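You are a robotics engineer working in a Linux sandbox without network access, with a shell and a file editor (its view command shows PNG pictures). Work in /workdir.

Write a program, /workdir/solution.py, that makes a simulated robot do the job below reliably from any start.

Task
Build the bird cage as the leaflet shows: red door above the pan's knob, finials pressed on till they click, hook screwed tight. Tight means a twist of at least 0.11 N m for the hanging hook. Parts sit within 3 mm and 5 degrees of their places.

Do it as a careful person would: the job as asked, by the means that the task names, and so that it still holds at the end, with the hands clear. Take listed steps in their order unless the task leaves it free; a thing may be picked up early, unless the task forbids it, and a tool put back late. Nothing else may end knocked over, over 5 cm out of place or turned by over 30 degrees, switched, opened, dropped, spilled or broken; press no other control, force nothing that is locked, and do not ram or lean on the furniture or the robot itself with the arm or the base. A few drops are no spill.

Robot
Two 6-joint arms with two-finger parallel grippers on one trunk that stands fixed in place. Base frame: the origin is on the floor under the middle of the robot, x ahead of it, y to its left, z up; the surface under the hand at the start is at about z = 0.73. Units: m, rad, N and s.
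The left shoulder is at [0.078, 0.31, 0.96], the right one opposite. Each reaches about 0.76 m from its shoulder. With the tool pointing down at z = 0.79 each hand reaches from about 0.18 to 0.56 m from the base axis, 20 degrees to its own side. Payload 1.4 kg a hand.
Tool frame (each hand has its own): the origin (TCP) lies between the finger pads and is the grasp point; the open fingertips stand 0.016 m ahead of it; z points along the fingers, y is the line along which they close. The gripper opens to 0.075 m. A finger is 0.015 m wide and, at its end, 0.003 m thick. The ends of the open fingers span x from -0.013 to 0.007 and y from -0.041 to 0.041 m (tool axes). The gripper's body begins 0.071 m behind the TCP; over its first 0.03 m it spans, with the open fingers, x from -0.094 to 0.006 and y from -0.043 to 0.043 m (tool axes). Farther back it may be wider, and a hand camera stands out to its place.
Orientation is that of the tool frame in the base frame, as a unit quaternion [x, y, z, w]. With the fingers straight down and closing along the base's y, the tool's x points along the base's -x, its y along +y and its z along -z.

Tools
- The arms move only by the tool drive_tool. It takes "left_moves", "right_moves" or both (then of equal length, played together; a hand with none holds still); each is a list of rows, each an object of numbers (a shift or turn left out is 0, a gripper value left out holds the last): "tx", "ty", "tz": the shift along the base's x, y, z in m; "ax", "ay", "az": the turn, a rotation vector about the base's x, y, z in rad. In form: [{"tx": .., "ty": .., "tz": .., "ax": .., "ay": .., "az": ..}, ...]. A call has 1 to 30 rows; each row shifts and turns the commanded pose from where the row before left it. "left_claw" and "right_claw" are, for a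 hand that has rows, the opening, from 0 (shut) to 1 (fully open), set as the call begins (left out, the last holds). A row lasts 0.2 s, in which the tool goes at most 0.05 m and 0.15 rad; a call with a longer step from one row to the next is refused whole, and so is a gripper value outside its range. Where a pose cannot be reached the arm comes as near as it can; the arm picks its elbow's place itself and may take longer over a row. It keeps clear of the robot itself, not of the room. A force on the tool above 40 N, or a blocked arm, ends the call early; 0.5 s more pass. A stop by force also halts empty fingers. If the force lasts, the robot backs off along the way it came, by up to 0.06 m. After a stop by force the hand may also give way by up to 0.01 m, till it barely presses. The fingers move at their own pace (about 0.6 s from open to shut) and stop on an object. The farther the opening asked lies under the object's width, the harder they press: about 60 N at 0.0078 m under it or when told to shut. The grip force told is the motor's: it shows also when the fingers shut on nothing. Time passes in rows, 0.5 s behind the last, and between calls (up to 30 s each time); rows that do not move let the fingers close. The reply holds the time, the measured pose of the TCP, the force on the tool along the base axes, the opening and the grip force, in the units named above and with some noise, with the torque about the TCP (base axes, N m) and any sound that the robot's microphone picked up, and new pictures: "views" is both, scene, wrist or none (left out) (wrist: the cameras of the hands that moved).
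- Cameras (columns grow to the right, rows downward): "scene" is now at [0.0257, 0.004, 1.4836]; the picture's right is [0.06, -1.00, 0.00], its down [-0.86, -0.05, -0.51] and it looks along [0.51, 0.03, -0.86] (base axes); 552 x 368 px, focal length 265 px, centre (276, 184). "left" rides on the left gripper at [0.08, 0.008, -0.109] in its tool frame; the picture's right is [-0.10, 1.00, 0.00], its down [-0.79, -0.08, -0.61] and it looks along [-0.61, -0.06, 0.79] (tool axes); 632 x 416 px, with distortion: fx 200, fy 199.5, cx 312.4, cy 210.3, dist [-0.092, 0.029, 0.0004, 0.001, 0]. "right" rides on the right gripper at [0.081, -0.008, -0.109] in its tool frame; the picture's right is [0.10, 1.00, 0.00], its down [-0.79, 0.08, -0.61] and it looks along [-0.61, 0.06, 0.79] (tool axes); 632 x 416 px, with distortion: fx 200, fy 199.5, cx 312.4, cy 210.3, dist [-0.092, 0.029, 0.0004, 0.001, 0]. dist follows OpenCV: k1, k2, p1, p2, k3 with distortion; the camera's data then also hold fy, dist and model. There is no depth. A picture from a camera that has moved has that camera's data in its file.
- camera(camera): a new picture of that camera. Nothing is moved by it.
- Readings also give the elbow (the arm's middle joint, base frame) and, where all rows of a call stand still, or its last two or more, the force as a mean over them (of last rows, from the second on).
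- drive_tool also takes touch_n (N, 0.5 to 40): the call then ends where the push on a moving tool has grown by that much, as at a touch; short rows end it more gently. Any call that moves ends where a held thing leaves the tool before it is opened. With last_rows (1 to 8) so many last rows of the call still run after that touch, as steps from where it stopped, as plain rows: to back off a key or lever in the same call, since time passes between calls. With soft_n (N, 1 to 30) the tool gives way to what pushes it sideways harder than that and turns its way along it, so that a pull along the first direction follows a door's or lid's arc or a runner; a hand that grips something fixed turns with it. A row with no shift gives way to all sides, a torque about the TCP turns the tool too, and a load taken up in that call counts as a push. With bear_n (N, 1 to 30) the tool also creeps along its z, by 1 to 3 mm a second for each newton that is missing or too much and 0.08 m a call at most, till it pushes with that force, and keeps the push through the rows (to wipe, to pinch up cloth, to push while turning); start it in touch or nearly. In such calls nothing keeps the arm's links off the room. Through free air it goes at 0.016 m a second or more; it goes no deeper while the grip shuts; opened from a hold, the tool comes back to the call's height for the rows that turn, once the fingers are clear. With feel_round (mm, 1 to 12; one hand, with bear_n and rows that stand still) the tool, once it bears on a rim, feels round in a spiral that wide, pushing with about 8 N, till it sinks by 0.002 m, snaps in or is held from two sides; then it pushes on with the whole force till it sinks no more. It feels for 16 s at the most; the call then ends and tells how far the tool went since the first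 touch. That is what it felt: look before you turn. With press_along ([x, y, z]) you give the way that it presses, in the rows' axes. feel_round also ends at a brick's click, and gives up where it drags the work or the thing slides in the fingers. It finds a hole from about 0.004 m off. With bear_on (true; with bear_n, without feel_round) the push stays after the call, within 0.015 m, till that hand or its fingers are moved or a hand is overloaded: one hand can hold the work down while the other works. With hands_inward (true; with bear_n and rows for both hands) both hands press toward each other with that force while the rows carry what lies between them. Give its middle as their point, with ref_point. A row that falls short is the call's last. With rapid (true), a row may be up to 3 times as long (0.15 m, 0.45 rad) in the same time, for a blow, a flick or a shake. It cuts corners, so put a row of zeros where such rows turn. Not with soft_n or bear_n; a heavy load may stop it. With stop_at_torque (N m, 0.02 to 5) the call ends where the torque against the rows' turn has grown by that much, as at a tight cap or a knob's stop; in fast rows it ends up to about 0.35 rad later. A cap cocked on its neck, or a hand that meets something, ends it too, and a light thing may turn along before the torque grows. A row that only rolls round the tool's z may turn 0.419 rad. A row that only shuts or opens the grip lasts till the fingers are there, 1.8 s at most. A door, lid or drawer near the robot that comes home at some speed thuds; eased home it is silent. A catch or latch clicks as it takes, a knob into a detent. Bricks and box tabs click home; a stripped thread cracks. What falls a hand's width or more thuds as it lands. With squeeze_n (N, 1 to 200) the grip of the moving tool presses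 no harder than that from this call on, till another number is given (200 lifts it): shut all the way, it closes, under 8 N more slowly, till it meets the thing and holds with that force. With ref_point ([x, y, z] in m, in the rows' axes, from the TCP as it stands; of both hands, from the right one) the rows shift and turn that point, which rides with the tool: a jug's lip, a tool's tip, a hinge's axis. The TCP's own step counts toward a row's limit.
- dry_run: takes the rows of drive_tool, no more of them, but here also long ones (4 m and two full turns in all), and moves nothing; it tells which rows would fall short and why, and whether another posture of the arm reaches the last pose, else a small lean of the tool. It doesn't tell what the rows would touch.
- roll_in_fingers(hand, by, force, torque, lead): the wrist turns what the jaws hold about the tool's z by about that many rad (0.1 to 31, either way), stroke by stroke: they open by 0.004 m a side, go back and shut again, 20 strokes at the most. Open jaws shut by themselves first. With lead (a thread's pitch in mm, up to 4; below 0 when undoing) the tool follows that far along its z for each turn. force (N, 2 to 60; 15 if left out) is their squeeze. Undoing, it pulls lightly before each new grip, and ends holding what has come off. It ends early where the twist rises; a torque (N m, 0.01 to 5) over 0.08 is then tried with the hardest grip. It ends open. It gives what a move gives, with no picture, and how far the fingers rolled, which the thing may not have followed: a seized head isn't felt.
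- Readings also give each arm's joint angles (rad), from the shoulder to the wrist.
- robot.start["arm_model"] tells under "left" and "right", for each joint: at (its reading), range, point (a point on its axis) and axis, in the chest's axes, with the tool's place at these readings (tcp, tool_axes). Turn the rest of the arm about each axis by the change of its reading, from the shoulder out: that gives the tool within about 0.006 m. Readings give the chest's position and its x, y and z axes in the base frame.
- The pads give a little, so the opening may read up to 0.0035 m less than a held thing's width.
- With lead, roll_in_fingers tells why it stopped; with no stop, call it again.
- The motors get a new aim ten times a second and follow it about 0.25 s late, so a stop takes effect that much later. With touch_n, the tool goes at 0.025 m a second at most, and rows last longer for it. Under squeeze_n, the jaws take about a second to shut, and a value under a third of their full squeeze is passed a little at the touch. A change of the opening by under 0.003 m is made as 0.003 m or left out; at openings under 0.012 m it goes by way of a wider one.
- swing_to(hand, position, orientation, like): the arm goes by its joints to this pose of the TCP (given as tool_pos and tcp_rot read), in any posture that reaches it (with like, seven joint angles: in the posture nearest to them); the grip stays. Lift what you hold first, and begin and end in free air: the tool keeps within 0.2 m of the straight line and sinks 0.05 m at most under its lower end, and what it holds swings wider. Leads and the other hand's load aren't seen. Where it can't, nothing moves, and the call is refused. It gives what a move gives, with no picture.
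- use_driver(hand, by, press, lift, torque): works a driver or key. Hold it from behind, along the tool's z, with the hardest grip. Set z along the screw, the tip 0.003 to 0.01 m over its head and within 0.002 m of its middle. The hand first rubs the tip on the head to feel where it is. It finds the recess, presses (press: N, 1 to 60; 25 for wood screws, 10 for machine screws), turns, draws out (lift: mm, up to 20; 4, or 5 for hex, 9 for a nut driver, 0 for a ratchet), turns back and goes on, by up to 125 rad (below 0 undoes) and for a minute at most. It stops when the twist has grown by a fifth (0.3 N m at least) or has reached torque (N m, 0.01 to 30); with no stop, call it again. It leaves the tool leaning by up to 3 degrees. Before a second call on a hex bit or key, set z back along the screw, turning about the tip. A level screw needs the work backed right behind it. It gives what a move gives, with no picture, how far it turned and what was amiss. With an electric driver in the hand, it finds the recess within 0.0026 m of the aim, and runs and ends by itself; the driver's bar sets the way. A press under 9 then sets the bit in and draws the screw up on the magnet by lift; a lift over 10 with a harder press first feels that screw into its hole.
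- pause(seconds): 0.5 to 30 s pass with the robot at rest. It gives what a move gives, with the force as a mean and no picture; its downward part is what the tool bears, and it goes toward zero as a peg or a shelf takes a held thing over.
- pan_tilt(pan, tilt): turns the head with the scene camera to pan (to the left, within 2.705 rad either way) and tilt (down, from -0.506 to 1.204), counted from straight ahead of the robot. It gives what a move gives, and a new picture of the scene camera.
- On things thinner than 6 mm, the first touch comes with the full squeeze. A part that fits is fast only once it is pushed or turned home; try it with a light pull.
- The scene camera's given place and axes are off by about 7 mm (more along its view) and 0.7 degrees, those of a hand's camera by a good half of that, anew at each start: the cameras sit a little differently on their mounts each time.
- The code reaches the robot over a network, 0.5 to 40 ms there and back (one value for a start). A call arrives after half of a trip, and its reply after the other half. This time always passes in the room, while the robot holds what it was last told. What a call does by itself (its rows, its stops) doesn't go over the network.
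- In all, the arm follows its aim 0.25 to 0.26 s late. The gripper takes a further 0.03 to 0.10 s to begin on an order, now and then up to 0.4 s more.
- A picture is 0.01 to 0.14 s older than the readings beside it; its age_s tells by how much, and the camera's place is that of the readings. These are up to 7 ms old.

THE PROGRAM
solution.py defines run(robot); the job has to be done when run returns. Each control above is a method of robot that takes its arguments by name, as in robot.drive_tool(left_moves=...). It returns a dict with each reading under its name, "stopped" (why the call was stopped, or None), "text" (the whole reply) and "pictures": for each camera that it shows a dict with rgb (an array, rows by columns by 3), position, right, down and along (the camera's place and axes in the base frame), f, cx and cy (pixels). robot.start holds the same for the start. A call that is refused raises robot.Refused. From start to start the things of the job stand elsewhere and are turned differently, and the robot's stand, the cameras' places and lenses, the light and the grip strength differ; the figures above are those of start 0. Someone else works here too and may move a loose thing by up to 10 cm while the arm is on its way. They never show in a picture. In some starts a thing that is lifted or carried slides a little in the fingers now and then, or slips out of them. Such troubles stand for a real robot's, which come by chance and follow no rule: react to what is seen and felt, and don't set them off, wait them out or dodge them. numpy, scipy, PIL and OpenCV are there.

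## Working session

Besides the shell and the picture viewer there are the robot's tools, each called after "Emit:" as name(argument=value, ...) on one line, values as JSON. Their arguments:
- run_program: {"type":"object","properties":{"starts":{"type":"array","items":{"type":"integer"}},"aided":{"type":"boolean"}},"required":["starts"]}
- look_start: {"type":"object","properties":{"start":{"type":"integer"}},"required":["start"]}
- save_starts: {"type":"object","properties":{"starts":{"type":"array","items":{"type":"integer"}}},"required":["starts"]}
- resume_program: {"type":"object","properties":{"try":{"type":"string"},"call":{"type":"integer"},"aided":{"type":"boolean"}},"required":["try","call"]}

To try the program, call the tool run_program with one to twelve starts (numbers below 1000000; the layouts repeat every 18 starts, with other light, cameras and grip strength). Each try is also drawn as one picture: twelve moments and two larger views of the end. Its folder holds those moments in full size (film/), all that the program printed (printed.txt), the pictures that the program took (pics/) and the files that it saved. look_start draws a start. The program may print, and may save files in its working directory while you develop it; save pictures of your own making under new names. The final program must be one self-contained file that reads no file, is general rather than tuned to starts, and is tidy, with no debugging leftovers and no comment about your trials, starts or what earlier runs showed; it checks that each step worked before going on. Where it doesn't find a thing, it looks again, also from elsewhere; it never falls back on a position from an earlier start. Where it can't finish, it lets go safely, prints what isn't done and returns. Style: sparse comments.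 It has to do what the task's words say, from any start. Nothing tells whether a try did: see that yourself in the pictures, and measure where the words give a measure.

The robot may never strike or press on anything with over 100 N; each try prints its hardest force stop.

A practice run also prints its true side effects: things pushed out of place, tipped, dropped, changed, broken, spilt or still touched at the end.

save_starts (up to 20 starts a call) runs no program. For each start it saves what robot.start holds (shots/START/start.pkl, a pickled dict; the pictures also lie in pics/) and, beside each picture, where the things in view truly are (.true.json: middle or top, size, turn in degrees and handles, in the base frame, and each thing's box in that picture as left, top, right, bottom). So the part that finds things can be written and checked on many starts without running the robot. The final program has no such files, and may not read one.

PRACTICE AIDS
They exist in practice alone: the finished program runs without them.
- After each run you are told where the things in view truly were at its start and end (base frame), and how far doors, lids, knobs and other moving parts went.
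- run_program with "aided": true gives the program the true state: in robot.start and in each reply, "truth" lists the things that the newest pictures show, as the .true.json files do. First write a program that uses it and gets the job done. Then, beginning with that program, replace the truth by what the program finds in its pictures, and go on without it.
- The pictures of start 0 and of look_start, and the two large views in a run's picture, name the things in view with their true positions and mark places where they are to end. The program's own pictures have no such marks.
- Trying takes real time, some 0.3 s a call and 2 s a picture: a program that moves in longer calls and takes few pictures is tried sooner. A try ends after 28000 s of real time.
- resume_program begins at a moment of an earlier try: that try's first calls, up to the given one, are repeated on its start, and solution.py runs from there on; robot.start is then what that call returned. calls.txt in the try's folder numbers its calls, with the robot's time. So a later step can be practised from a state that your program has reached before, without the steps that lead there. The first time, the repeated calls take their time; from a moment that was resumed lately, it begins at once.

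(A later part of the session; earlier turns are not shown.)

```bash
cd /workdir && cat src/j_work.py
```

```text
# ---------------------------------------------------------------- looking, taking and placing

PARKED = {'left': np.array([0.2, -0.45, 1.55, 1.0, 0, 0]), 'right': np.array([0, -0.45, 1.55, 1.0, 0, 0])}
KIT = (ROOF, BASE, GRATE, PAN, BLOCK, RACK, REST, STRIP, CUP, CUP)
CAMERA_TILT = 37.7
TABLE_AREA = np.array([(0.18, -0.66), (0.78, 0.66)])


def fence(*blocks):
    return Kind('fence', box(0, 1, 0, 1, 0, 1, ANY), np.array(blocks) / MM, 1)


def extent(things):
    corners = np.concatenate([apply(t.pose, t.kind.points) for t in things])
    return corners.min(0), corners.max(0)


class Worker:
    def __init__(self, robot):
        self.rig = Rig(robot)
        self.world = self.rig.world
        self.hands = {side: Hand(self.rig, side) for side in ('left', 'right')}
        self.grips, self.patterns = make_grips(), {}
        self.votes = {}

    def one(self, kind):
        return self.world.of_kind(kind)[0]

    def park(self, hand):
        if np.abs(hand.arm.q - PARKED[hand.side]).max() > 0.1:
            hand.go(PARKED[hand.side])

    def other(self, hand):
        return self.hands['left' if hand.side == 'right' else 'right']

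    # ---- survey

    def pattern(self, kind):
        if kind not in self.patterns:
            self.patterns[kind] = Pattern(kind)
        return self.patterns[kind]

    def missing(self):
        return [kind for k, kind in enumerate(KIT) if len(self.world.of_kind(kind)) <= KIT[:k].count(kind)]

    def discover(self, pic):
        """Adds the things of the kit that this picture shows clearly."""
        world, finder = self.world, Finder(self.world, pic)
        for kind in self.missing():
            low, high = TABLE_AREA.copy()
            if kind is CUP and len(world.of_kind(BASE, ROOF)) == 2:
                high[0] = extent(world.of_kind(BASE, ROOF))[1][0] + 0.02
            score, X = finder.find(self.pattern(kind), low, high, world.things)[:2]
            if score > 0.66:
                camera = world.cameras[pic.camera]
                seen = inv(camera.pose) @ X
                thing = world.add(kind, world.table, inv(world.table.pose) @ X, spread(30, 30, 0.2, 0.1, 0.1, 6 * (kind.turns > 0)))
                world.tie(thing, camera, seen, spread(3, 3, 3, 2, 2, 2))
                for member, M, sd in CONTENTS.get(kind, ()):
                    world.add(member, thing, M, sd)
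        world.see(pic)
        self.tell_apart(pic)

    def tell_apart(self, pic):
        """Weighs which way the base and the panels face, and which panel is which."""
        for thing in self.world.of_kind(BASE, SHORT, LONG, DOOR):
            if thing.seated or isinstance(thing.parent, Linkage):
                continue
            if thing not in self.votes:
                forms = [(BASE, 0), (BASE, 180)] if thing.kind is BASE else [(SHORT, 0), (SHORT, 180), (LONG, 0), (DOOR, 0)]
                self.votes[thing] = dict.fromkeys(forms, 0.0), 0
            votes, turned = self.votes[thing]
            local = thing.local
            for kind, yaw in votes:
                thing.kind, thing.local = kind, local @ pose(rz(yaw - turned))
                o = self.world.outline(pic, 2, [thing])
                if len(o.uv):
                    o.scan(3)
                    votes[kind, yaw] += (o.agree(np.zeros(len(o.uv))) - 0.4).sum()
            thing.local = local
            thing.kind, yaw = max(votes, key=votes.get)
            self.world.reframe(thing, pose(rz(yaw - turned)))
            self.votes[thing] = votes, yaw

    def view(self, hand, points, distance=0.24, slope=45, facing=None, postures=()):
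        """Takes a hand's camera to where it sees these points, clear of some postures of the other arm. False if it cannot."""
        world, mount, target = self.world, self.world.cameras[hand.side].local, np.mean(points, 0)
        heading = np.degrees(np.arctan2(*(target - hand.arm.chain.foot)[1::-1]))
        costs, eyes = [], []
        for swing, steeper, below, farther in product(range(-75, 76, 15), (-15, 0, 15), (12, 24), (0, 0.05, 0.11)):
            sight = rz(heading + swing) @ ry(slope + steeper) @ (1, 0, 0)
            R = rz(heading + swing) @ ry(slope + steeper + CAMERA_TILT - below - 90) @ DOWN
            askew = abs(swing) / 100 if facing is None else 3 * (1 - abs(sight @ facing)) + abs(swing) / 300
            costs.append(askew + abs(steeper) / 50 + farther * 8)
            eyes.append(pose(R, target - (distance + farther) * sight - R @ mount[:3, 3]) @ mount)
        Q, other = hand.arm.reach(np.array(eyes) @ inv(mount)), self.other(hand).arm
        order = [k for k in np.argsort(costs) if joint_room(Q[k]) > 0.08][:120]
        space = Space(world, hand.arm, hand.arm.width, alone=True)
        for q in (other.q, *postures):
            space.avoid(other, q, other.width)
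            order = [k for k, gap in zip(order, space.clearance(Q[order])) if gap >= 0.035] if order else []
        bodies = [(t.kind.mesh, t.pose) for t in world.things] + other.bodies()

        def hidden(k):
            P = apply(inv(eyes[k]), points)
            return (cast(P[:, :2] / P[:, 2:], [(mesh, inv(eyes[k]) @ M) for mesh, M in bodies])[0] < P[:, 2] - 0.03).mean()

        for k in sorted(order[:25], key=lambda k: costs[k] + 3 * hidden(k))[:3]:
            if Space(world, hand.arm, hand.arm.width).path(hand.arm.q, Q[k]):
                hand.go(Q[k])
                return True
        return False

    def scene_picture(self, pan=0.0, tilt=1.05):
        return Picture('scene', self.rig.call('pan_tilt', pan=pan, tilt=tilt)['pictures']['scene'])

    def survey(self):
        for hand in self.hands.values():
            self.park(hand)
        self.discover(self.scene_picture())
        for rounds, (x, y, azimuth, tilt) in enumerate(((0.34, 0.27, 5, 5), (0.34, 0.1, -30, 5), (0.3, 0.38, 15, 0), (0.44, 0.3, 0, 15))):
            if rounds > 1 and not self.missing():
                break
            for hand in self.hands.values():
                s = -hand.arm.chain.sign
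                hand.travel(pose(rz(s * azimuth) @ ry(-tilt) @ DOWN, (x, s * y, TABLE_Z + (0.28 if s > 0 else 0.23))))
                hand.look()
                self.discover(hand.picture)
                if rounds:
                    self.park(hand)
            if self.missing():
                self.discover(self.scene_picture(0.35 * (-1) ** rounds, 0.95 + 0.05 * rounds))
        if self.missing():
            raise Trouble('not found: ' + ', '.join(kind.name for kind in self.missing()))
        self.set_fences()

    def set_fences(self):
        """Nothing is known of the room beyond the kit, so the arms keep within its outline."""
        low, high = extent(self.world.things)
        self.front = low[0] + 0.01
        right = min(low[1] - 0.03, -0.39)
        near, far = extent(self.world.of_kind(BASE, ROOF))
        self.world.fences = [
            fence((0, 1, -1, right, 0, 2)),
            fence((0, 1, high[1] + 0.04, 1, 0, TABLE_Z + 0.17)),
            fence(*[(far[0] + 0.02 + 0.3 * z, 1.2, near[1] - 0.06, far[1], 0, TABLE_Z + z + 0.06) for z in np.arange(0, 0.3, 0.06)]),
            fence((high[0] + 0.15, 1.2, -1, 1, 0, 2))]

    # ---- taking and letting go

    def fetch(self, thing, targets, **options):
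        """Picks a part up so that it can go to one of the targets, if need be by way of the other hand."""
        grips, hands = self.grips[thing.kind], list(self.hands.values())
        sources = [thing.pose, moved(thing.pose, grips.lift * UP)]
        first = last = choose(hands, thing, grips, sources, targets, **options)
        if first is None:
            hands.sort(key=lambda hand: np.linalg.norm(hand.arm.chain.foot - thing.pose[:3, 3]))
            pair = choose_pair(*hands, thing, grips, sources, targets)
            if pair is None:
                raise Trouble(f'no grip takes the {thing.kind.name} to its place')
            first, last, place = pair
            log('relay', place[:3, 3], yaw_of(place))
        for c in {first, last}:
            log('fit', thing.kind.name, c.hand.side, round(c.score, 2), 'tilt %.0f' % (180 - tilt_of(c.pose)), c.frame[:3, 3] * 1000, yaw_of(c.frame))
        self.park(self.other(first.hand))
        self.take(thing, first)
        self.lift(thing, first)
        if last is not first:
            first.hand.travel(place @ inv(thing.local))
            first.hand.look(thing)
            self.take(thing, last)
            first.hand.drive([row()], width=grips.opening)
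            first.hand.arm.load = 0.0
            self.withdraw(thing, first)
            self.park(first.hand)
            last.hand.look(thing)
        return last

    def take(self, thing, choice):
        hand, grips, world = choice.hand, choice.grips, self.world
        holder = [thing.parent] if thing.parent in world.things else []

        def tool(back):
            return thing.pose @ moved(choice.pose, back * choice.away)

        hand.travel(tool(0.05), width=grips.opening)
        hand.look(*holder, thing)
        hand.line(tool(0.02))
        hand.look(thing)
        hand.line(tool(0.012), tool(0), step=0.006)
        hand.drive([row()], width=0, squeeze_n=grips.squeeze)
        extra = hand.arm.width - grips.width
        if not max(-0.005, 0.001 - grips.width) < extra < (0.009 if thing.kind is BASE else 0.003):
            raise Trouble(f'missed the {thing.kind.name}')
        world.attach(thing, hand.arm)
        world.shake(thing, spread(0.6, 2, 0.4, 1.5, 0.7, 3 if grips.flat else 0.7), choice.frame)
        world.tie(thing, hand.arm, inv(choice.pose), spread(99, max(0.3, extra / MM), 99, 0.4, 99, 0.3 if grips.flat else 99), choice.frame)
        hand.arm.load = thing.kind.mass

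    def lift(self, thing, choice):
        hand = choice.hand
        hand.line(moved(hand.pose, choice.grips.lift * UP), step=0.008)
        hand.look(thing)

    def let_go(self, thing, choice, parent):
        hand = choice.hand
        self.world.attach(thing, parent)
        hand.drive([row()], width=choice.grips.opening)
        hand.arm.load = 0.0
        self.world.shake(thing, spread(0.7, 0.7, 0.7, 0.7, 0.7, 0.7))

    def withdraw(self, thing, choice):
        hand = choice.hand
        hand.line(moved(hand.pose, 0.045 * thing.pose[:3, :3] @ choice.away), step=0.01)
```

```bash
cd /workdir && cat src/h_hand.py src/i_grip.py src/g_plan.py
```

```text
# ---------------------------------------------------------------- moving a hand

ROW_KEYS = ('tx', 'ty', 'tz', 'ax', 'ay', 'az')
DEADBAND = np.array([2.6, 4.7, 3.8, 2.7, 4.0, 3.0]) * 1e-3


class Trouble(Exception):
    """A step has not worked."""


def row(shift=(0, 0, 0), turn=(0, 0, 0)):
    return dict(zip(ROW_KEYS, map(float, np.r_[shift, turn])))


def row_between(A, B):
    return row(B[:3, 3] - A[:3, 3], rotvec(B[:3, :3] @ A[:3, :3].T))


def steps_between(A, B, step, turn):
    return 1 + int(max(np.linalg.norm(B[:3, 3] - A[:3, 3]) / step, np.linalg.norm(rotvec(B[:3, :3] @ A[:3, :3].T)) / turn))


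class Rig:
    """The robot and the world as it is known."""

    def __init__(self, robot):
        self.robot, self.world = robot, World(robot.start)
        self.reply, self.heard = robot.start, ''

    def call(self, name, **arguments):
        try:
            self.reply = getattr(self.robot, name)(**arguments)
        except self.robot.Refused as refusal:
            raise Trouble(f'{name} was refused: {refusal}')
        self.heard += self.reply['text']
        for side, arm in self.world.arms.items():
            if side + '_joint angles' in self.reply:
                arm.read(self.reply)
        return self.reply

    def picture(self, camera):
        return Picture(camera, self.call('camera', camera=camera)['pictures'][camera])


class Hand:
    def __init__(self, rig, side):
        self.rig, self.side, self.world = rig, side, rig.world
        self.arm = self.world.arms[side]
        self.goal, self.lead, self.strain = self.arm.q.copy(), np.zeros(6), np.zeros(6)
        self.force, self.torque = np.zeros((2, 3))
        self.picture = None

    @property
    def pose(self):
        return self.arm.pose

    @property
    def aimed(self):
        return self.arm.chain.tool(self.arm.true_joints(self.goal))

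    def drive(self, rows, width=None, **options):
        """Plays rows; True if they ran to their end."""
        if width is not None:
            options[self.side + '_claw'] = float(np.clip(width / OPEN_WIDTH, 0, 1))
        for k in range(0, len(rows), 30):
            reply = self.rig.call('drive_tool', **{self.side + '_moves': rows[k:k + 30]}, views='none', **options)
            self.force, self.torque = (np.array(reply[self.side + key]) for key in ('_force', '_torque'))
            if reply['stopped'] or 'out of reach' in reply['text']:
                return False
        return True

    def follow(self, Q, pauses=(), trust=1.0, push=None, **options):
        """Goes through postures, each a row apart. The command leads each joint by its friction.

        'trust' is the share of the remaining error that is put down to the arm and not to a touch.
        'push' are joint torques to build up on the way."""
        goal, lead, command, rows = self.goal, self.lead, self.goal + self.lead + self.strain, []
        strain = np.zeros(6) if push is None else push / STIFFNESS
        Q = list(Q) + [Q[-1]] * int(np.abs(strain - self.strain).max() / 0.03 + 1 - len(Q))
        for k, (q, bent) in enumerate(zip(Q, np.linspace(self.strain, strain, len(Q) + 1)[1:])):
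            goal, lead = q, np.clip(lead + 4 * (q - goal), -DEADBAND, DEADBAND)
            before, command = command, goal + lead + bent
            rows += [row_between(*self.arm.chain.tool([before, command]))] + [row()] * (k in pauses)
        done = self.drive(rows + [row()], **options)
        self.goal, self.lead, self.strain = goal + (trust if done else 1) * (self.arm.q - goal), lead, strain * done
        return done

    def go(self, goal, width=None, skip=()):
        """Travels to a posture along a clear path."""
        space = Space(self.world, self.arm, max(self.arm.width, width or 0), skip)
        corners = space.path(self.arm.q, goal) if joint_room(goal) > 0 else None
        if corners is None:
            raise Trouble(f'no clear way for the {self.side} hand')
        Q, pauses = [], []
        for a, b in zip([self.goal] + corners, corners):
            fine = self.arm.chain.tool(np.linspace(a, b, 9))
            count = max(np.abs(b - a).max() / 0.16, np.linalg.norm(np.diff(fine[:, :3, 3], axis=0), axis=1).max() * 8 / 0.036,
                        max(np.linalg.norm(rotvec(A[:3, :3].T @ B[:3, :3])) for A, B in zip(fine, fine[1:])) * 8 / 0.12)
            Q += list(np.linspace(a, b, int(count) + 2)[1:])
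            pauses.append(len(Q) - 1)
        if not self.follow(Q, pauses, width=width):
            raise Trouble(f'the {self.side} hand was stopped on its way')

    def travel(self, T, **options):
        self.go(self.arm.aim(T), **options)

    def line(self, *goals, step=0.015, force=None, point=(0, 0, 0), **options):
        """Moves the tool on straight lines through some poses, and ends pushing with a force at a point of it."""
        Q = []
        for A, B in zip((self.aimed,) + goals, goals):
            count = steps_between(A, B, step, min(0.08, 10 * step))
            Q += [self.arm.aim(between(A, B, (k + 1) / count)) for k in range(count)]
        if joint_room(np.array(Q)).min() < -0.005:
            raise Trouble(f'out of reach for the {self.side} hand')
        if force is None:
            return self.follow(Q, trust=0.4, **options)
        return self.follow(Q, trust=0, push=self.arm.chain.torques(Q[-1], force, point), **options)

    def look(self, *watch):
        self.picture = self.rig.picture(self.side)
        self.world.see(self.picture, watch)


# ---------------------------------------------------------------- ways to hold each part

class Grips:
    """Tool poses in a part's frame. Sizes in mm: the fingertips go 'depth' below the spot between the pads."""

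    def __init__(self, kind, spots, tilts, best_tilt, depth, width, lift, entry, gap=8, squeeze=200, flat=True):
        self.width, self.opening = width * MM, (width + 2 * gap) * MM
        self.lift, self.entry, self.squeeze, self.flat = lift * MM, entry * MM, squeeze, flat
        balls, found = hand_balls(self.opening), []
        for spot, azimuths in spots:
            for azimuth in azimuths:
                for tilt in tilts:
                    s, c = np.sin(np.radians(tilt)), np.cos(np.radians(tilt))
                    bite = (depth - 5.2 * abs(s)) / (c + 0.37 * abs(s))
                    frame = at(*spot, azimuth)
                    G = frame @ pose(ry(-tilt) @ DOWN) @ at(0.37 * bite - 1, 0, bite - 16)
                    away = unit(UP - G[:3, 2])
                    if all((kind.distance(apply(G, balls[:, :3]) + d * away) - balls[:, 3]).min() > 0.0004 for d in (0, 0.02, 0.04)):
                        found.append((G, frame, away, 0.003 * abs(tilt - best_tilt)))
        self.poses, self.frames, self.aways, self.costs = (np.array(a) for a in zip(*found))


def make_grips():
    around, ends, square = range(0, 360, 15), (0, 180), (0, 90, 180, 270)
    panel = dict(tilts=(15, 25, 35, 45, 55, 65), best_tilt=35, depth=17, width=5.8, lift=42, entry=125.5, gap=9)
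    grips = {
        BASE: Grips(BASE, [((90 * s, y, 43), (90, 270)) for s in SIGNS for y in (-40, 0, 40)] + [((0, 71 * s, 36), ends) for s in SIGNS],
                    (0, 15, 30, 45, 55), 30, 5, 25, 0, 0),
        PAN: Grips(PAN, [((x, -72.5, 12), ends) for x in (-45, -30, 30, 45)], (0, 10, 20, 30, 40, 50), 20, 8, 5.5, 45, 0, gap=7),
        GRATE: Grips(GRATE, [((40 * s, 0, 12.5), around) for s in SIGNS], (0, 15, 30, 45), 20, 5, 41.4, 45, 10.6, gap=7, flat=False),
        CUP: Grips(CUP, [((0, 0, 27), around)], (0, 15, 30, 45), 25, 12, 36, 45, 9, gap=7, squeeze=14, flat=False),
        POST: Grips(POST, [((0, 0, z), square) for z in (130, 150)], (20, 30, 40, 50, 60), 45, 16, 21.4, 48, 31.5, gap=7),
        PERCH: Grips(PERCH, [((x, 0, 0), ends) for x in (-20, 0, 20)], (0, 10, 20, 30, 40), 15, 7.5, 9.8, 40, 52, gap=7),
        ROOF: Grips(ROOF, [((0, 0, 42), around)], (0, 15, 30, 45), 25, 8, 27.8, 45, 21.5, flat=False),
        FINIAL: Grips(FINIAL, [((0, 0, 10), around)], (10, 20, 30, 40, 50), 15, 5.5, 17.8, 35, 13.5, gap=7, flat=False),
        HOOK: Grips(HOOK, [((0, 0, 9), np.arange(22.5, 360, 45))], (0, 15, 30, 40, 50), 30, 6, 23.5, 35, 11, gap=7),
    }
    for kind in (SHORT, LONG, DOOR):
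        grips[kind] = Grips(kind, [((x, 0, 132), ends) for x in (-40, -20, 0, 20, 40)], **panel)
    return grips


def moved(T, offset):
    T = np.array(T)
    T[..., :3, 3] += offset
    return T


class Choice:
    """One hand, one grip and one of the equivalent seats."""

    def __init__(self, hand, grips, index, seat, score):
        self.hand, self.grips, self.seat, self.score = hand, grips, seat, score
        self.pose, self.frame, self.away = grips.poses[index], grips.frames[index], grips.aways[index]


def choices(hand, thing, grips, sources, targets, allowed=True, push=0.0, enough=20):
    """Grips for carrying a part through some poses, the best first.

    'sources' are the poses of the part where it is taken, from its resting place on. 'targets' lists
    (seat, poses) in the same way for every place it may go to, from the final pose outward."""
    def postures(poses):
        T = np.array([X @ grips.poses for X in poses])
        away = grips.aways @ poses[0][:3, :3].T
        return hand.arm.reach(np.r_[T, [moved(T[0], d * away) for d in (0.02, 0.05)]])

    skip = [t for t in hand.world.things if t.rides_on(thing)]
    space = Space(hand.world, hand.arm, grips.opening, skip, np.zeros((0, 3)), alone=True)
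    taking = postures(sources) if sources else None
    leaving = [postures(poses) for _, poses in targets]
    room = np.array([joint_room(np.r_[Q, Q[:1] + hand.arm.chain.torques(Q[:1], -push * UP) / STIFFNESS]).min(0) for Q in leaving])
    if sources:
        room = np.minimum(room, joint_room(taking).min(0))
    rough = np.where((room > 0.03) & allowed, np.minimum(room, 0.25) - grips.costs, -np.inf)
    found, gaps = [], {}
    for target, index in zip(*np.unravel_index(np.argsort(-rough, axis=None), rough.shape)):
        if len(found) >= enough or not np.isfinite(rough[target, index]):
            break
        if index not in gaps:
            gaps[index] = space.clearance(taking[:, index]).min() if sources else FAR
        if gaps[index] > 0.0008:
            both = np.array([gaps[index], space.clearance(leaving[target][:, index]).min()])
            if both.min() > 0.0008:
                score = rough[target, index] + 0.15 * np.log(np.minimum(both, 0.012) / 0.012).sum()
                found.append(Choice(hand, grips, index, targets[target][0], score))
    return sorted(found, key=lambda c: -c.score)


def choose(hands, *task, **options):
    return max((c for hand in hands for c in choices(hand, *task, **options)[:1]), key=lambda c: c.score, default=None)


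def choose_pair(giver, taker, thing, grips, sources, targets):
    """Two grips and a pose at which a part can change hands, or None."""
    world = giver.world
    places = np.array([pose(rz(yaw), (x, y, z - thing.kind.high[2])) for x in (0.3, 0.35, 0.4, 0.45, 0.5) for y in (-0.06, 0, 0.06)
                       for z in (0.9, 1.0, 1.06, 1.12) for yaw in range(0, 360, 15)])

    def postures(c):
        T = places @ c.pose
        Q = c.hand.arm.reach(np.array([moved(T, d * places[:, :3, :3] @ c.away) for d in (0, 0.025, 0.05)]))
        balls = hand_balls(grips.opening)
        return c, Q, joint_room(Q).min(0), np.concatenate([apply(moved(c.pose, d * c.away), balls[:, :3]) for d in (0, 0.025)]), np.tile(balls[:, 3], 2)

    firsts = [postures(c) for c in choices(giver, thing, grips, [], [(None, sources)])]
    seconds = [postures(c) for c in choices(taker, thing, grips, [], targets)]
    found = []
    for a, Qa, room_a, Pa, ra in firsts:
        for b, Qb, room_b, Pb, rb in seconds:
            room = np.minimum(room_a, room_b)
            if room.max() > 0.05 and (cdist(Pa, Pb) - ra[:, None] - rb).min() > 0.008:
                found += [(min(room[k], 0.25) + a.score + b.score - 0.2 * places[k, 2, 3], a, b, k, Qa[:, k], Qb[:, k])
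                          for k in np.flatnonzero(room > 0.05)]
    for _, a, b, k, Qa, Qb in sorted(found, key=lambda f: -f[0])[:4000]:
        giving = Space(world, giver.arm, grips.opening, [thing], apply(inv(a.pose), thing.kind.points), alone=True)
        if giving.clearance(Qa[0])[0] > 0.035:
            taking = Space(world, taker.arm, grips.opening, [thing], np.zeros((0, 3)), alone=True)
            if taking.clearance(Qb).min() > 0.03:
                taking.avoid(giver.arm, Qa[0], grips.opening)
                if taking.clearance(Qb).min() > 0.008:
                    return a, b, places[k]
    return None


# ---------------------------------------------------------------- keeping clear

FAR = 0.04
JOINT_SPAN = np.array([0.5, 0.45, 0.4, 0.25, 0.2, 0.12])
TRUNK = Kind('trunk', box(0, 1, 0, 1, 0, 1, ANY), [(-300, 150, -450, 450, 0, 925), (-100, 80, -60, 60, 900, 1600)], 1)


def link_balls(points):
    """Balls along the upper arm, forearm and wrist; points as Chain.frames gives them."""
    S, E, P, W = (points[..., k, :] for k in (1, 2, 3, 4))
    centres = [S + t * (E - S) for t in (0.1, 0.4, 0.7, 1)] + [E + t * (P - E) for t in (0.25, 0.5, 0.75, 1)] + [W]
    return np.stack(centres, -2), np.array([0.06, 0.06, 0.06, 0.06, 0.055, 0.05, 0.05, 0.05, 0.047])


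def load_points(world, arm):
    """Points on whatever a hand carries, in the tool frame."""
    loads = [apply(inv(arm.pose) @ t.pose, t.kind.points) for t in world.things if t.rides_on(arm)]
    return np.concatenate(loads + [np.zeros((0, 3))])


class Space:
    """Clearance of one arm from the things, the fences around them, the trunk and the other arm."""

    def __init__(self, world, arm, width, skip=(), load=None, alone=False):
        self.arm, self.floor = arm, world.table.pose[2, 3]
        self.obstacles = [(t.kind, inv(t.pose)) for t in world.things if t not in skip and not t.rides_on(arm)]
        self.obstacles += [(kind, EYE) for kind in world.fences + [TRUNK]]
        load = load_points(world, arm) if load is None else load
        self.balls = np.r_[hand_balls(width), np.c_[load, np.zeros(len(load))]]
        self.other = None
        if not alone:
            other = next(a for a in world.arms.values() if a is not arm)
            self.avoid(other, other.q, other.width)

    def avoid(self, other, q, width):
        T, points, _ = other.chain.frames(other.true_joints(q))
        hand, (links, radii) = hand_balls(width), link_balls(points)
        self.other = np.r_[apply(T, hand[:, :3]), links], np.r_[hand[:, 3], radii]

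    def clearance(self, Q):
        Q = np.atleast_2d(Q)
        T, points, _ = self.arm.chain.frames(Q + self.arm.bias(Q))
        links, link_radii = link_balls(points)
        P = np.concatenate([self.balls[:, :3] @ T[:, :3, :3].transpose(0, 2, 1) + T[:, None, :3, 3], links[:, 3:]], 1)
        radius = np.tile(np.r_[self.balls[:, 3], link_radii[3:]], len(Q))
        P = P.reshape(-1, 3)
        gap = np.minimum(P[:, 2] - radius - self.floor, FAR)
        for kind, M in self.obstacles:
            local = apply(M, P)
            near = np.flatnonzero(np.maximum(kind.low - local, local - kind.high).max(1) < gap + radius)
            gap[near] = np.minimum(gap[near], kind.distance(local[near]) - radius[near])
        if self.other is not None:
            centres, radii = self.other
            low, high = (centres - radii[:, None]).min(0), (centres + radii[:, None]).max(0)
            near = np.flatnonzero(np.maximum(low - P, P - high).max(1) < gap + radius)
            for part in np.array_split(near, len(near) // 4000 + 1):
                gap[part] = np.minimum(gap[part], (cdist(P[part], centres) - radii).min(1) - radius[part])
        return gap.reshape(len(Q), -1).min(1)

    def path(self, start, goal, margin=0.022):
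        """Postures that lead from start to goal, by a roadmap whose edges are checked only when needed."""
        ends = np.array([start, goal])
        tight = self.clearance(ends) - 0.002

        def free(Q):
            away = np.linalg.norm((Q[:, None] - ends) * JOINT_SPAN, axis=2)
            return self.clearance(Q) >= np.minimum((tight + 0.15 * away).min(1), margin)

        def edge_free(a, b):
            Q = np.linspace(a, b, 3 + int(np.linalg.norm((b - a) * JOINT_SPAN) / 0.012))
            return free(Q[2::4] if len(Q) > 8 else Q[1:2]).all() and free(Q).all()

        if edge_free(start, goal):
            return [goal]
        rng = np.random.default_rng(0)
        for count, size in ((150, 0.6), (500, 1.0), (1200, 1.6)):
            mix = np.clip(rng.uniform(-0.5, 1.5, (count, 1)), 0, 1)
            T = self.arm.chain.tool(start + mix * (goal - start))
            T[:, :3, 3] += size * rng.normal((-0.03, 0, 0.13), (0.07, 0.07, 0.1), (count, 3))
            T[:, :3, :3] = Rotation.from_rotvec(size * rng.normal(0, 0.3, (count, 3))).as_matrix() @ T[:, :3, :3]
            Q = np.clip(self.arm.chain.solve(T), JOINT_LOW + 0.1, JOINT_HIGH - 0.1)
            Q = Q[joint_room(Q) > 0]
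            Q = np.r_[ends, Q[free(Q)]]
            cost, checked = cdist(Q * JOINT_SPAN, Q * JOINT_SPAN) + 0.05, set()
            for _ in range(count // 3):
                total, before = dijkstra(cost, indices=0, return_predecessors=True)
                if not np.isfinite(total[1]):
                    break
                route = [1]
                while route[0]:
                    route.insert(0, before[route[0]])
                for a, b in zip(route, route[1:]):
                    if (a, b) not in checked and not edge_free(Q[a], Q[b]):
                        cost[a, b] = cost[b, a] = np.inf
                        break
                    checked.add((a, b))
                else:
                    return list(Q[route[1:]])
        return None
```

```bash
cd /workdir && cat src/b_parts.py src/e_world.py
```

```text
# ---------------------------------------------------------------- the kit (mm)

SIGNS = (-1, 1)


class Kind:
    """Shape of a part. Blocks (x0, x1, y0, y1, z0, z1, corner radius) stand in for it in clearance checks."""

    def __init__(self, name, solids, blocks, turns, plain=(), mass=0.03):
        self.name, self.turns, self.mass = name, turns, mass
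        self.mesh = Mesh(solids, plain)
        blocks = np.array([tuple(b) + (0,) * (7 - len(b)) for b in blocks], float) * MM
        self.centres = (blocks[:, 0:6:2] + blocks[:, 1:6:2]) / 2
        self.halves = np.abs(blocks[:, 0:6:2] - blocks[:, 1:6:2]) / 2
        self.radii = blocks[:, 6]
        self.low, self.high = (self.centres - self.halves).min(0), (self.centres + self.halves).max(0)
        points = []
        for centre, half, radius in zip(self.centres, self.halves, self.radii):
            grid = np.stack(np.meshgrid(*(np.linspace(-h, h, 2 + int(h / 0.009)) for h in half)), -1).reshape(-1, 3)
            grid = grid[(np.abs(grid) > half - 1e-6).any(1)]
            if radius:
                grid[:, :2] = unit(grid[:, :2]) * np.minimum(np.linalg.norm(grid[:, :2], axis=1, keepdims=True), radius)
            points.append(centre + grid)
        self.points = np.concatenate(points)

    def distance(self, P):
        d = np.abs(P[:, None] - self.centres) - self.halves
        flat = np.linalg.norm(np.maximum(d[..., :2] + self.radii[:, None], 0), axis=2) - self.radii
        return np.hypot(np.maximum(flat, 0), np.maximum(d[..., 2], 0)).min(1)

    def symmetries(self):
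        return [pose(rz(a)) for a in np.arange(0, 360, 360 / (self.turns or 24))]


def boxes(blocks, stuff):
    return [solid for b in blocks for solid in box(*b, stuff)]


def drum(r, z0, z1, x=0):
    return x - r, x + r, -r, r, z0, z1, r


def make_base():
    floor, back, beam = (-103, 103, -83, 83, 0, 7.2), (-77, 77, 59, 83, 7.2, 45.8), (-77, 77, -83, -59, 27.2, 45.8)
    sides = [(s * 77, s * 103, -83, 83, 7.2, 45.8) for s in SIGNS]
    ledges = [(s * 71.4, s * 77, -59, 59, 28.8, 37) for s in SIGNS]
    walls = [(s * a, s * b, -83, 83, 7.2, 45.8) for s in SIGNS for a, b in ((77, 83.8), (96.2, 103))]
    walls += [(s * 83.8, s * 96.2, a, b, 7.2, 45.8) for s in SIGNS for a, b in ((-83, -76.2), (-63.8, 63.8), (76.2, 83))]
    return Kind('base', boxes([floor, back, beam] + walls + ledges, WOOD), [floor, back, beam] + sides + ledges, 1, mass=0.5)


def make_pan():
    board, knob = (-85, 85, -75.3, -70.8, 0, 17.6), (-10.2, 10.2, -93.5, -75.3, 2.8, 14.5)
    tray = loft([rect(-74, 74, -70.9, 69.2, 0), rect(-74, 74, -70.9, 69.2, 14.1),
                 rect(-73, 73, -70.85, 68.2, 14.1), rect(-73, 73, -70.85, 68.2, 1)], STEEL)
    walls = [(s * 73, s * 74, -71, 69, 0, 14) for s in SIGNS] + [(-74, 74, 68, 69, 0, 14), (-74, 74, -71, 69, 0, 1)]
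    return Kind('pan', tray + box(*board, WOOD) + box(*knob, BRASS), walls + [board, knob], 1, mass=0.15)


def make_grate():
    solids = boxes([(-67.3, 67.3, 13.1 * i - 1.8, 13.1 * i + 1.8, 0.5, 4.6) for i in range(-3, 4)], CANE)
    for s in SIGNS:
        solids += boxes([(s * 67.3, s * 76.2, -58.2, 58.2, 0, 5.5), (-67.3, 67.3, s * 50.5, s * 58.2, 0, 5.5)], CANE)
        solids += lathe([(20.7, 7), (20.7, 16), (16.8, 16), (16.8, 7)], WOOD, (40 * s, 0), closed=False)
    discs = [solid for s in SIGNS for solid in lathe([(20.5, 4.6), (20.5, 7)], CANE, (40 * s, 0))]
    return Kind('grate', solids, [(-76, 76, -58, 58, 0, 5.5)] + [drum(20.7, 5, 16, 40 * s) for s in SIGNS], 2, discs, 0.05)


def make_cup():
    profile = [(15.5, 0), (17.2, 20), (17.5, 24.3), (18, 30), (16.5, 30), (14, 2)]
    return Kind('cup', lathe(profile, [CHINA, BLUE, CHINA, CHINA, CHINA], n=24), [drum(18, 0, 30)], 0)


def make_post():
    solids = boxes([(-6, 6, -6, 6, 31.8, 171.3), (-5.9, 5.9, -5.9, 5.9, 0, 31.8)], WOOD)
    solids += boxes([(a * 3.8, a * 10.7, b * 3.8, b * 10.7, 31.8, 171.3) for a in SIGNS for b in SIGNS], WOOD)
    solids += lathe([(3.9, 171.3), (3.9, 188.8), (2, 193)], CANE, n=14)
    return Kind('post', solids, [(-10.7, 10.7, -10.7, 10.7, 32, 171), (-6, 6, -6, 6, 0, 32), drum(4, 171, 193)], 4, mass=0.04)


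def make_panel(name, half, bars, pitch, extra=(), blocks=(), turns=2):
    frame = [(s * (half - 9.9), s * half, -2.9, 2.9, 0, 139) for s in SIGNS]
    frame += [(9.9 - half, half - 9.9, -2.9, 2.9, a, b) for a, b in ((0, 14.3), (78.6, 86), (125.6, 139))]
    rods = [solid for i in range(bars) for solid in
            lathe([(1.6, 14.3), (1.6, 125.6)], CANE, ((i - (bars - 1) / 2) * pitch, 0), n=4)]
    return Kind(name, boxes(frame, CANE) + list(extra), [(-half, half, -2.9, 2.9, 0, 139)] + list(blocks), turns, rods, 0.04)


def make_short():
    cradles = [(x + a, x + b, 2.9, 14.7, z0, z1) for x in (-28, 28)
               for a, b, z0, z1 in ((-8.6, 8.6, 78.4, 86.4), (-8.6, -6, 86.4, 95.5), (6, 8.6, 86.4, 95.5))]
    return make_panel('short panel', 63.5, 8, 12, boxes(cradles, WOOD), cradles, 1)


def make_door():
    frame = [(s * 25, s * 30, -2.6, 2.6, 15, 72) for s in SIGNS] + [(-25, 25, -2.6, 2.6, a, a + 5) for a in (15, 67)]
    return make_panel('door panel', 83.5, 11, 12.3, boxes(frame, RED))


def make_roof():
    solids = box(-103, 103, -83, 83, 0, 8.2, WOOD) + loft([rect(-72.3, 72.3, -60, 60, 8.2), rect(-10, 10, -8, 8, 32.5)], CANE)
    solids += lathe([(13.9, 30), (13.9, 46.8)], WOOD) + lathe([(2.4, 46.8), (2.4, 57.5)], BRASS, n=10)
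    for x in (-90, 90):
        for y in (-70, 70):
            solids += lathe([(4.6, 8.2), (4.6, 8.3)], ANY, (x, y), n=12)
    steps = [(-x, x, -0.83 * x, 0.83 * x, 8, z) for x, z in ((62, 15), (45, 22), (28, 28))]
    return Kind('roof', solids, [(-103, 103, -83, 83, 0, 8.2), drum(13.9, 28, 46.8), drum(2.5, 47, 58)] + steps, 2, mass=0.2)


def make_hook():
    arc = [(13.8 * np.cos(a), 0, 42.1 + 13.8 * np.sin(a)) for a in np.radians(np.linspace(-50, 180, 9))]
    wire = [(0, 0, 19.6), (0, 0, 26.3)] + arc
    solids = placed(lathe([(12.7, 0), (12.7, 15), (3, 19.6)], BRASS, n=8), rz(22.5))
    solids += [solid for a, b in zip(wire, wire[1:]) for solid in rod(a, b, 2.1, BRASS)]
    return Kind('hook', solids, [drum(12, 0, 17), (-16, 16, -2, 2, 28, 58), drum(3, 17, 28)], 1)


def make_holder(name, blocks, turns=2):
    return Kind(name, boxes(blocks, SLATE), blocks, turns)


BASE, PAN, GRATE, CUP, POST, ROOF, HOOK = (make() for make in (make_base, make_pan, make_grate, make_cup, make_post, make_roof, make_hook))
SHORT, DOOR, LONG = make_short(), make_door(), make_panel('plain panel', 83.5, 11, 12.3)
PERCH = Kind('perch', placed(lathe([(4.9, -86), (4.9, 86)], BEECH, n=16), ry(90)), [(-86, 86, -4.9, 4.9, -4.9, 4.9)], 2)
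FINIAL = Kind('finial', lathe([(8.9, 0), (8.9, 13.2), (4.2, 16.7), (8.3, 20.5), (6.3, 25.6), (3.7, 28.1), (1, 30)], IVORY, n=16),
              [drum(8.9, 0, 30)], 0)
BLOCK = make_holder('post block', [(-100.3, 100.3, -27, 27, 0, 37.4)])
STRIP = make_holder('strip', [(-110, 110, -24.8, 24.8, 0, 7)], 1)
REST = make_holder('perch rest', [(-59.4, 59.4, -32.2, 32.2, 0, 4.8)] + [
    (s * 54.8, s * 59.4, a, b, 4.8, 20.2) for s in SIGNS for a, b in ((-32.2, -25.5), (-14.5, 14.5), (25.5, 32.2))])
RACK = make_holder('rack', [(-85, 85, -100.4, 100.4, 0, 7.5)] + [
    (-85, 85, y + s * 3.9, y + s * 12.7, 7.5, 31) for y in 52.2 * np.arange(-1.5, 2) for s in SIGNS], 1)


def at(x, y, z, yaw=0):
    return pose(rz(yaw), np.multiply((x, y, z), MM))


def spread(x, y, z, roll, pitch, yaw):
    """Standard deviations given in mm and degrees."""
    return np.r_[np.multiply((x, y, z), MM), np.radians((roll, pitch, yaw))]


# What stands in each holder, and how loosely
CONTENTS = {
    BLOCK: [(POST, at(x, 0, 5.8), spread(0.7, 0.7, 0.4, 0.7, 0.7, 5)) for x in (-78, -26, 26, 78)],
    RACK: [(kind, at(0, 52.2 * (i - 1.5), 7.7), spread(3, 0.6, 0.3, 1.5, 0.2, 0.4)) for i, kind in enumerate((SHORT, SHORT, LONG, LONG))],
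    REST: [(PERCH, at(0, y, 20.6), spread(3, 0.7, 0.5, 0.01, 0.3, 0.5)) for y in (-20, 20)],
    STRIP: [(FINIAL, at(x, 0, 7), spread(3, 3, 0.3, 0.3, 0.3, 0.01)) for x in (-88, -46, -4, 38)]
    + [(HOOK, at(86, 0, 7, -90), spread(3, 3, 0.3, 0.3, 0.3, 15))],
}


# ---------------------------------------------------------------- the hand (tool frame, mm)

# Sections of a finger: z, from x, to x, thickness, share of that thickness at the back
FINGER_SECTIONS = ((-51.3, -47.6, 7.1, 23.3, 0.3), (-11.7, -26.8, 6.8, 7.3, 0.4), (12, -9.2, 7.5, 2.4, 0.7), (15.9, -4, 6.2, 2.5, 0.7))
FINGER_RINGS = np.array([[(a, 0.6, z), (b, 0.6, z), (b, 0.6 + t, z), (a, 0.6 + k * t, z)] for z, a, b, t, k in FINGER_SECTIONS])
OPEN_WIDTH = 0.075


def make_finger(side):
    rings = FINGER_RINGS if side > 0 else FINGER_RINGS[:, ::-1] * (1, -1, 1)
    triangles = [([q[0], q[i], q[i + 1], q[i + 1]], s) for q, s in loft(rings, BLACK)[0] for i in (1, 2)]
    return Mesh([triangles], box(-60, 13, 0, side * 25, -73, -49, BLACK))


FINGER_MESHES = [make_finger(s) for s in SIGNS]
PALM_MESH = Mesh([], boxes([(-94, 8, -46, 46, -84, -70), (-50, 12, -24, 24, -75, -57)], BLACK)
                 + lathe([(33, -200), (33, -80)], BLACK, (-44.5, 0), n=10))
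LINK_MESH = Mesh([], lathe([(55, -40), (55, 290)], ANY, n=8))


def hand_balls(width):
    """Centres and radii (m) of balls that cover the hand."""
    rings = [a + (b - a) * t for a, b, n in zip(FINGER_RINGS, FINGER_RINGS[1:], (3, 3, 1)) for t in np.arange(n) / n]
    rings += [FINGER_RINGS[-1], np.array([(-58, 0.6, -66), (13, 0.6, -66), (13, 24, -66), (-58, 18, -66)])]
    skin = [r[i] + (r[j] - r[i]) * t for r in rings for i, j in ((0, 1), (3, 2)) for t in np.linspace(0, 1, 2 + int((r[1, 0] - r[0, 0]) / 14))]
    skin = np.c_[np.array(skin) + (0, width / MM / 2, 0), np.zeros(len(skin))]
    balls = [(x, y, -80, 10) for x in np.linspace(-85, 0, 5) for y in np.linspace(-36, 36, 5)]
    balls += [(x, y, -68, 10) for x in (-42, -20, 2) for y in (-14, 14)]
    balls += [(-44.5, 0, z, 36) for z in (-112, -140, -168)]
    balls += [(84, 0, -114, 22)] + [(x, 0, -132 + 0.2 * x, 12) for x in (0, 20, 40, 60)]
    return np.r_[skin, skin * (1, -1, 1, 1), balls] * MM


# ---------------------------------------------------------------- what is known about the scene

TABLE_Z = 0.73
ON_TABLE = spread(8, 8, 0.2, 0.1, 0.1, 4)


class Thing:
    """A pose relative to a parent; its uncertainty sits in the world's covariance."""

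    def __init__(self, world, kind, parent, local, sd):
        self.world, self.kind, self.parent, self.local = world, kind, parent, local
        self.slots = world.enlist(self, sd)
        self.points, self.fit = 0, 0.0
        self.seated = False

    @property
    def pose(self):
        return self.local if self.parent is None else self.parent.pose @ self.local

    def jacobian(self):
        J = np.zeros((6, len(self.world.cov))) if self.parent is None else adjoint(inv(self.local)) @ self.parent.jacobian()
        J[:, self.slots] += np.eye(6)
        return J

    def nudge(self, step):
        self.local = self.local @ twist(step)

    def rides_on(self, other):
        return self is other or (isinstance(self.parent, Thing) and self.parent.rides_on(other)) or self.parent is other


class Linkage:
    """Where a hand truly is: each joint has an unknown offset, gain, sag and a small wandering error."""

    WANDER = 0.003

    def __init__(self, world, start, side):
        self.world, self.side, self.chain = world, side, Chain(start, side)
        sag = (0, 0.002, 0.003, 0.01, 0.01, 0.01)
        self.slots = world.enlist(self, np.r_[np.full(6, 0.035), np.full(6, 0.012), sag, np.full(6, self.WANDER)])
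        self.errors = np.zeros((4, 6))
        self.q, self.width = None, OPEN_WIDTH
        self.load = 0.0

    def read(self, reply):
        q = self.chain.joints(reply[self.side + '_joint angles'])
        T = self.chain.tool(q)
        J = T[:3, :3] @ self.chain.jacobian(q)[:3]
        q = q + J.T @ np.linalg.solve(J @ J.T + 0.02 * np.eye(3), reply[self.side + '_tool_pos'] - T[:3, 3])
        if self.q is not None:
            kept = np.exp(-np.linalg.norm(q - self.q) / 1.2)
            wander, cov = self.slots[18:], self.world.cov
            self.errors[3] *= kept
            cov[wander] *= kept
            cov[:, wander] *= kept
            cov[wander, wander] += (1 - kept ** 2) * self.WANDER ** 2
        self.q, self.width = q, reply[self.side + '_gripper_width']

    def terms(self, q):
        return np.array([np.ones(6), q - (0, 0.4, 1.8, 0.4, 0, 0), self.chain.gravity(q, self.load), np.ones(6)])

    def true_joints(self, q):
        return q + (self.terms(q) * self.errors).sum(0)

    def bias(self, Q):
        """Quick estimate of the errors at many postures."""
        return self.true_joints(self.q) - self.q + (Q - self.q) * self.errors[1]

    def reach(self, T):
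        """Readings at which the tool is about at these poses."""
        Q = self.chain.solve(T)
        return Q - self.bias(Q)

    def aim(self, T):
        q = self.reach(T)
        return q + self.chain.solve(T) - self.true_joints(q)

    @property
    def pose(self):
        return self.chain.tool(self.true_joints(self.q))

    def jacobian(self):
        J = np.zeros((6, len(self.world.cov)))
        J[:, self.slots] = np.tile(self.chain.jacobian(self.true_joints(self.q)), 4) * self.terms(self.q).ravel()
        return J

    def nudge(self, step):
        self.errors += step.reshape(4, 6)

    def bodies(self):
        T, points, _ = self.chain.frames(self.true_joints(self.q))
        fingers = [(mesh, T @ shift(0, s * self.width / 2, 0)) for mesh, s in zip(FINGER_MESHES, SIGNS)]
        links = [(LINK_MESH, pose(Rotation.align_vectors([b - a], [UP])[0].as_matrix(), a)) for a, b in zip(points[1:3], points[2:4])]
        return fingers + [(PALM_MESH, T)] + links


class World:
    """One Kalman filter over the arms, the cameras and the things, fed by edges in the pictures."""

    def __init__(self, start):
        self.cov, self.nodes, self.things, self.fences = np.zeros((0, 0)), [], [], []
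        self.table = Thing(self, None, None, shift(0, 0, TABLE_Z), spread(0, 0, 4, 0.1, 0.1, 0))
        self.head = Thing(self, None, None, EYE, np.zeros(6))
        self.cameras = {'scene': Thing(self, None, self.head, EYE, spread(5, 5, 8, 0.6, 0.6, 0.6))}
        self.arms = {side: Linkage(self, start, side) for side in ('left', 'right')}
        for side, arm in self.arms.items():
            arm.read(start)
            mount = inv(arm.pose) @ Picture(side, start['pictures'][side]).read
            self.cameras[side] = Thing(self, None, arm, mount, spread(2.5, 2.5, 4.2, 0.4, 0.4, 0.4))

    def enlist(self, node, sd):
        n = len(self.cov)
        self.cov = np.pad(self.cov, (0, len(sd)))
        self.cov[n:, n:] = np.diag(np.square(sd))
        self.nodes.append(node)
        return np.arange(n, n + len(sd))

    def add(self, kind, parent, local, sd):
        self.things.append(Thing(self, kind, parent, local, sd))
        return self.things[-1]

    def of_kind(self, *kinds):
        return [t for t in self.things if t.kind in kinds]

    def nudge(self, step):
        for node in self.nodes:
            node.nudge(step[node.slots])

    def relative(self, thing, other):
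        """Pose of a thing in another's frame, and its Jacobian as a twist in the thing's own frame."""
        M = inv(other.pose) @ thing.pose
        return M, thing.jacobian() - adjoint(inv(M)) @ other.jacobian()

    def attach(self, thing, parent):
        thing.local, J = self.relative(thing, parent)
        thing.parent = parent
        self.cov[thing.slots] = J @ self.cov
        self.cov[:, thing.slots] = self.cov @ J.T

    def reframe(self, thing, change):
        """Gives a thing a new frame, such as one turned round, without changing what is known."""
        A = adjoint(inv(change))
        thing.local = thing.local @ change
        self.cov[thing.slots] = A @ self.cov[thing.slots]
        self.cov[:, thing.slots] = self.cov[:, thing.slots] @ A.T

    def put(self, thing, parent, local, sd):
        thing.parent, thing.local = parent, local
        self.cov[thing.slots] = self.cov[:, thing.slots] = 0
        self.shake(thing, sd)

    def shake(self, thing, sd, about=EYE):
        root = adjoint(about) * sd
        self.cov[np.ix_(thing.slots, thing.slots)] += root @ root.T

    def measure(self, H, residual, sd):
        K = self.cov @ H.T @ np.linalg.inv(H @ self.cov @ H.T + np.diag(np.square(sd)))
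        self.nudge(K @ residual)
        self.cov -= K @ H @ self.cov

    def tie(self, thing, other, wanted, sd, about=EYE):
        """Takes as known, within sd at the frame 'about' on the thing, that it has this pose in the other's frame."""
        M, J = self.relative(thing, other)
        self.measure(adjoint(inv(about)) @ J, untwist(inv(M @ about) @ wanted @ about), sd)

    def doubt(self, thing, other, about=EYE):
        H = adjoint(inv(about)) @ self.relative(thing, other)[1]
        return np.sqrt(np.maximum(np.diag(H @ self.cov @ H.T), 0))

    def camera_pose(self, pic):
        if pic.camera == 'scene':
            self.head.local = pic.read
        return self.cameras[pic.camera].pose

    def bodies(self, pic):
        """Everything that may show in a picture: the things, then the fingers beside the camera, then the rest."""
        arms = sorted(self.arms.values(), key=lambda arm: arm.side != pic.camera)
        view = inv(self.camera_pose(pic))
        found = [(t.kind.mesh, t.pose) for t in self.things] + arms[0].bodies() + arms[1].bodies()
        return [(mesh, view @ M) for mesh, M in found]

    def outline(self, pic, spacing, only=None):
        """Edge points, and for each body the Jacobian of its twist in the camera's frame."""
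        camera, n = self.cameras[pic.camera], len(self.things)
        nodes = self.things + ([] if pic.camera == 'scene' else [camera.parent] * 2)
        wanted = range(len(nodes)) if only is None else [self.things.index(t) for t in only]
        outline = Outline(pic, self.bodies(pic), wanted, spacing)
        outline.usable = (outline.body < n) | outline.step
        shown, outline.slot = np.unique(outline.body, return_inverse=True)
        outline.nodes = [nodes[k] for k in shown]
        view, moved = inv(camera.pose), camera.jacobian()
        outline.frames = [view @ node.pose for node in outline.nodes]
        outline.H = np.array([adjoint(M) @ node.jacobian() - moved for node, M in zip(outline.nodes, outline.frames)])
        return outline

    def match(self, pic, done, spacing, search):
        """One round of fitting. 'done' is the correction made so far from this picture; the new total is returned."""
        o = self.outline(pic, spacing)
        if len(o.uv) < 20:
            return done, None
        H = o.H.reshape(-1, len(self.cov))
        S = H @ self.cov @ H.T
        for k, M in enumerate(o.frames):
            flaw = adjoint(M) * spread(0.25, 0.25, 0.25, 0.1, 0.1, 0.1)
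            S[6 * k:6 * k + 6, 6 * k:6 * k + 6] += flaw @ flaw.T
        root = np.linalg.cholesky(S + 1e-12 * np.eye(len(S)))
        A = np.zeros((len(o.uv), len(S)))
        for k in range(len(o.nodes)):
            A[o.slot == k] = o.gain[o.slot == k] @ root[6 * k:6 * k + 6]
        z = np.linalg.solve(root, H @ done)
        reach = np.percentile(np.linalg.norm(A, axis=1), 90)
        o.scan(np.clip(3 * reach + 3, 6, 60) if search else 6)
        o.offset += (A @ z)[:, None]
        if search and reach > 1.5:
            z = o.search(A, 1000 if reach < 5 else 5000)
        else:
            z = o.settle(A, z, (2.5, 2, 1.5, 1.2, 1))
        gain = self.cov @ np.linalg.solve(root, H).T
        self.nudge(gain @ z - done)
        weight = o.pull(A @ z, 1.0)[1]
        o.information, o.state_gain = (A.T * weight / 2.0 ** 2) @ A, gain
        o.agreement = o.agree(A @ z)
        return gain @ z, o

    def see(self, pic, watch=()):
        """Updates all poses from a picture. Watched things may have been knocked or may have slipped."""
        done, o = self.match(pic, np.zeros(len(self.cov)), 6, True)
        for thing in watch:
            done = self.follow(pic, thing, done)
        for _ in range(4):
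            before = done
            done, o = self.match(pic, done, 3.5, False)
            if o is None or np.abs((o.gain * (o.H @ (done - before))[o.slot]).sum(1)).max() < 2:
                break
        for thing in self.things:
            thing.points, thing.fit = 0, 0.0
        if o is None:
            return
        eye = np.eye(len(o.information))
        self.cov -= o.state_gain @ (eye - np.linalg.inv(eye + o.information)) @ o.state_gain.T
        self.cov = (self.cov + self.cov.T) / 2
        for k, node in enumerate(o.nodes):
            if isinstance(node, Thing):
                node.points, node.fit = (o.slot == k).sum(), o.agreement[o.slot == k].mean()

    def follow(self, pic, thing, done):
        """Tests whether a thing sits markedly better a little way off, and if so moves it there."""
        if isinstance(thing.parent, Linkage):
            about, sd = pose(None, inv(thing.local)[:3, 3]), spread(2.5, 2.5, 3, 4, 4, 4)
        else:
            about, sd = EYE, spread(6, 6, 1, 0.7, 0.7, 4)
        o = self.outline(pic, 4, [t for t in self.things if t.rides_on(thing)])
        if len(o.uv) < 25:
            return done
        root = adjoint(about) * sd
        A = o.gain @ adjoint(inv(self.camera_pose(pic)) @ thing.pose) @ root
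        o.scan(np.clip(3 * np.linalg.norm(A, axis=1).max(), 6, 40))
        z = o.search(A, 1500)
        still, moved = o.agree(0 * A[:, 0]).mean(), o.agree(A @ z).mean()
        if moved > still + 0.08 + 0.8 / np.sqrt(len(A)):
            self.shake(thing, sd, about)
            thing.nudge(root @ z)
            done = done.copy()
            done[thing.slots] += root @ z
        return done
```

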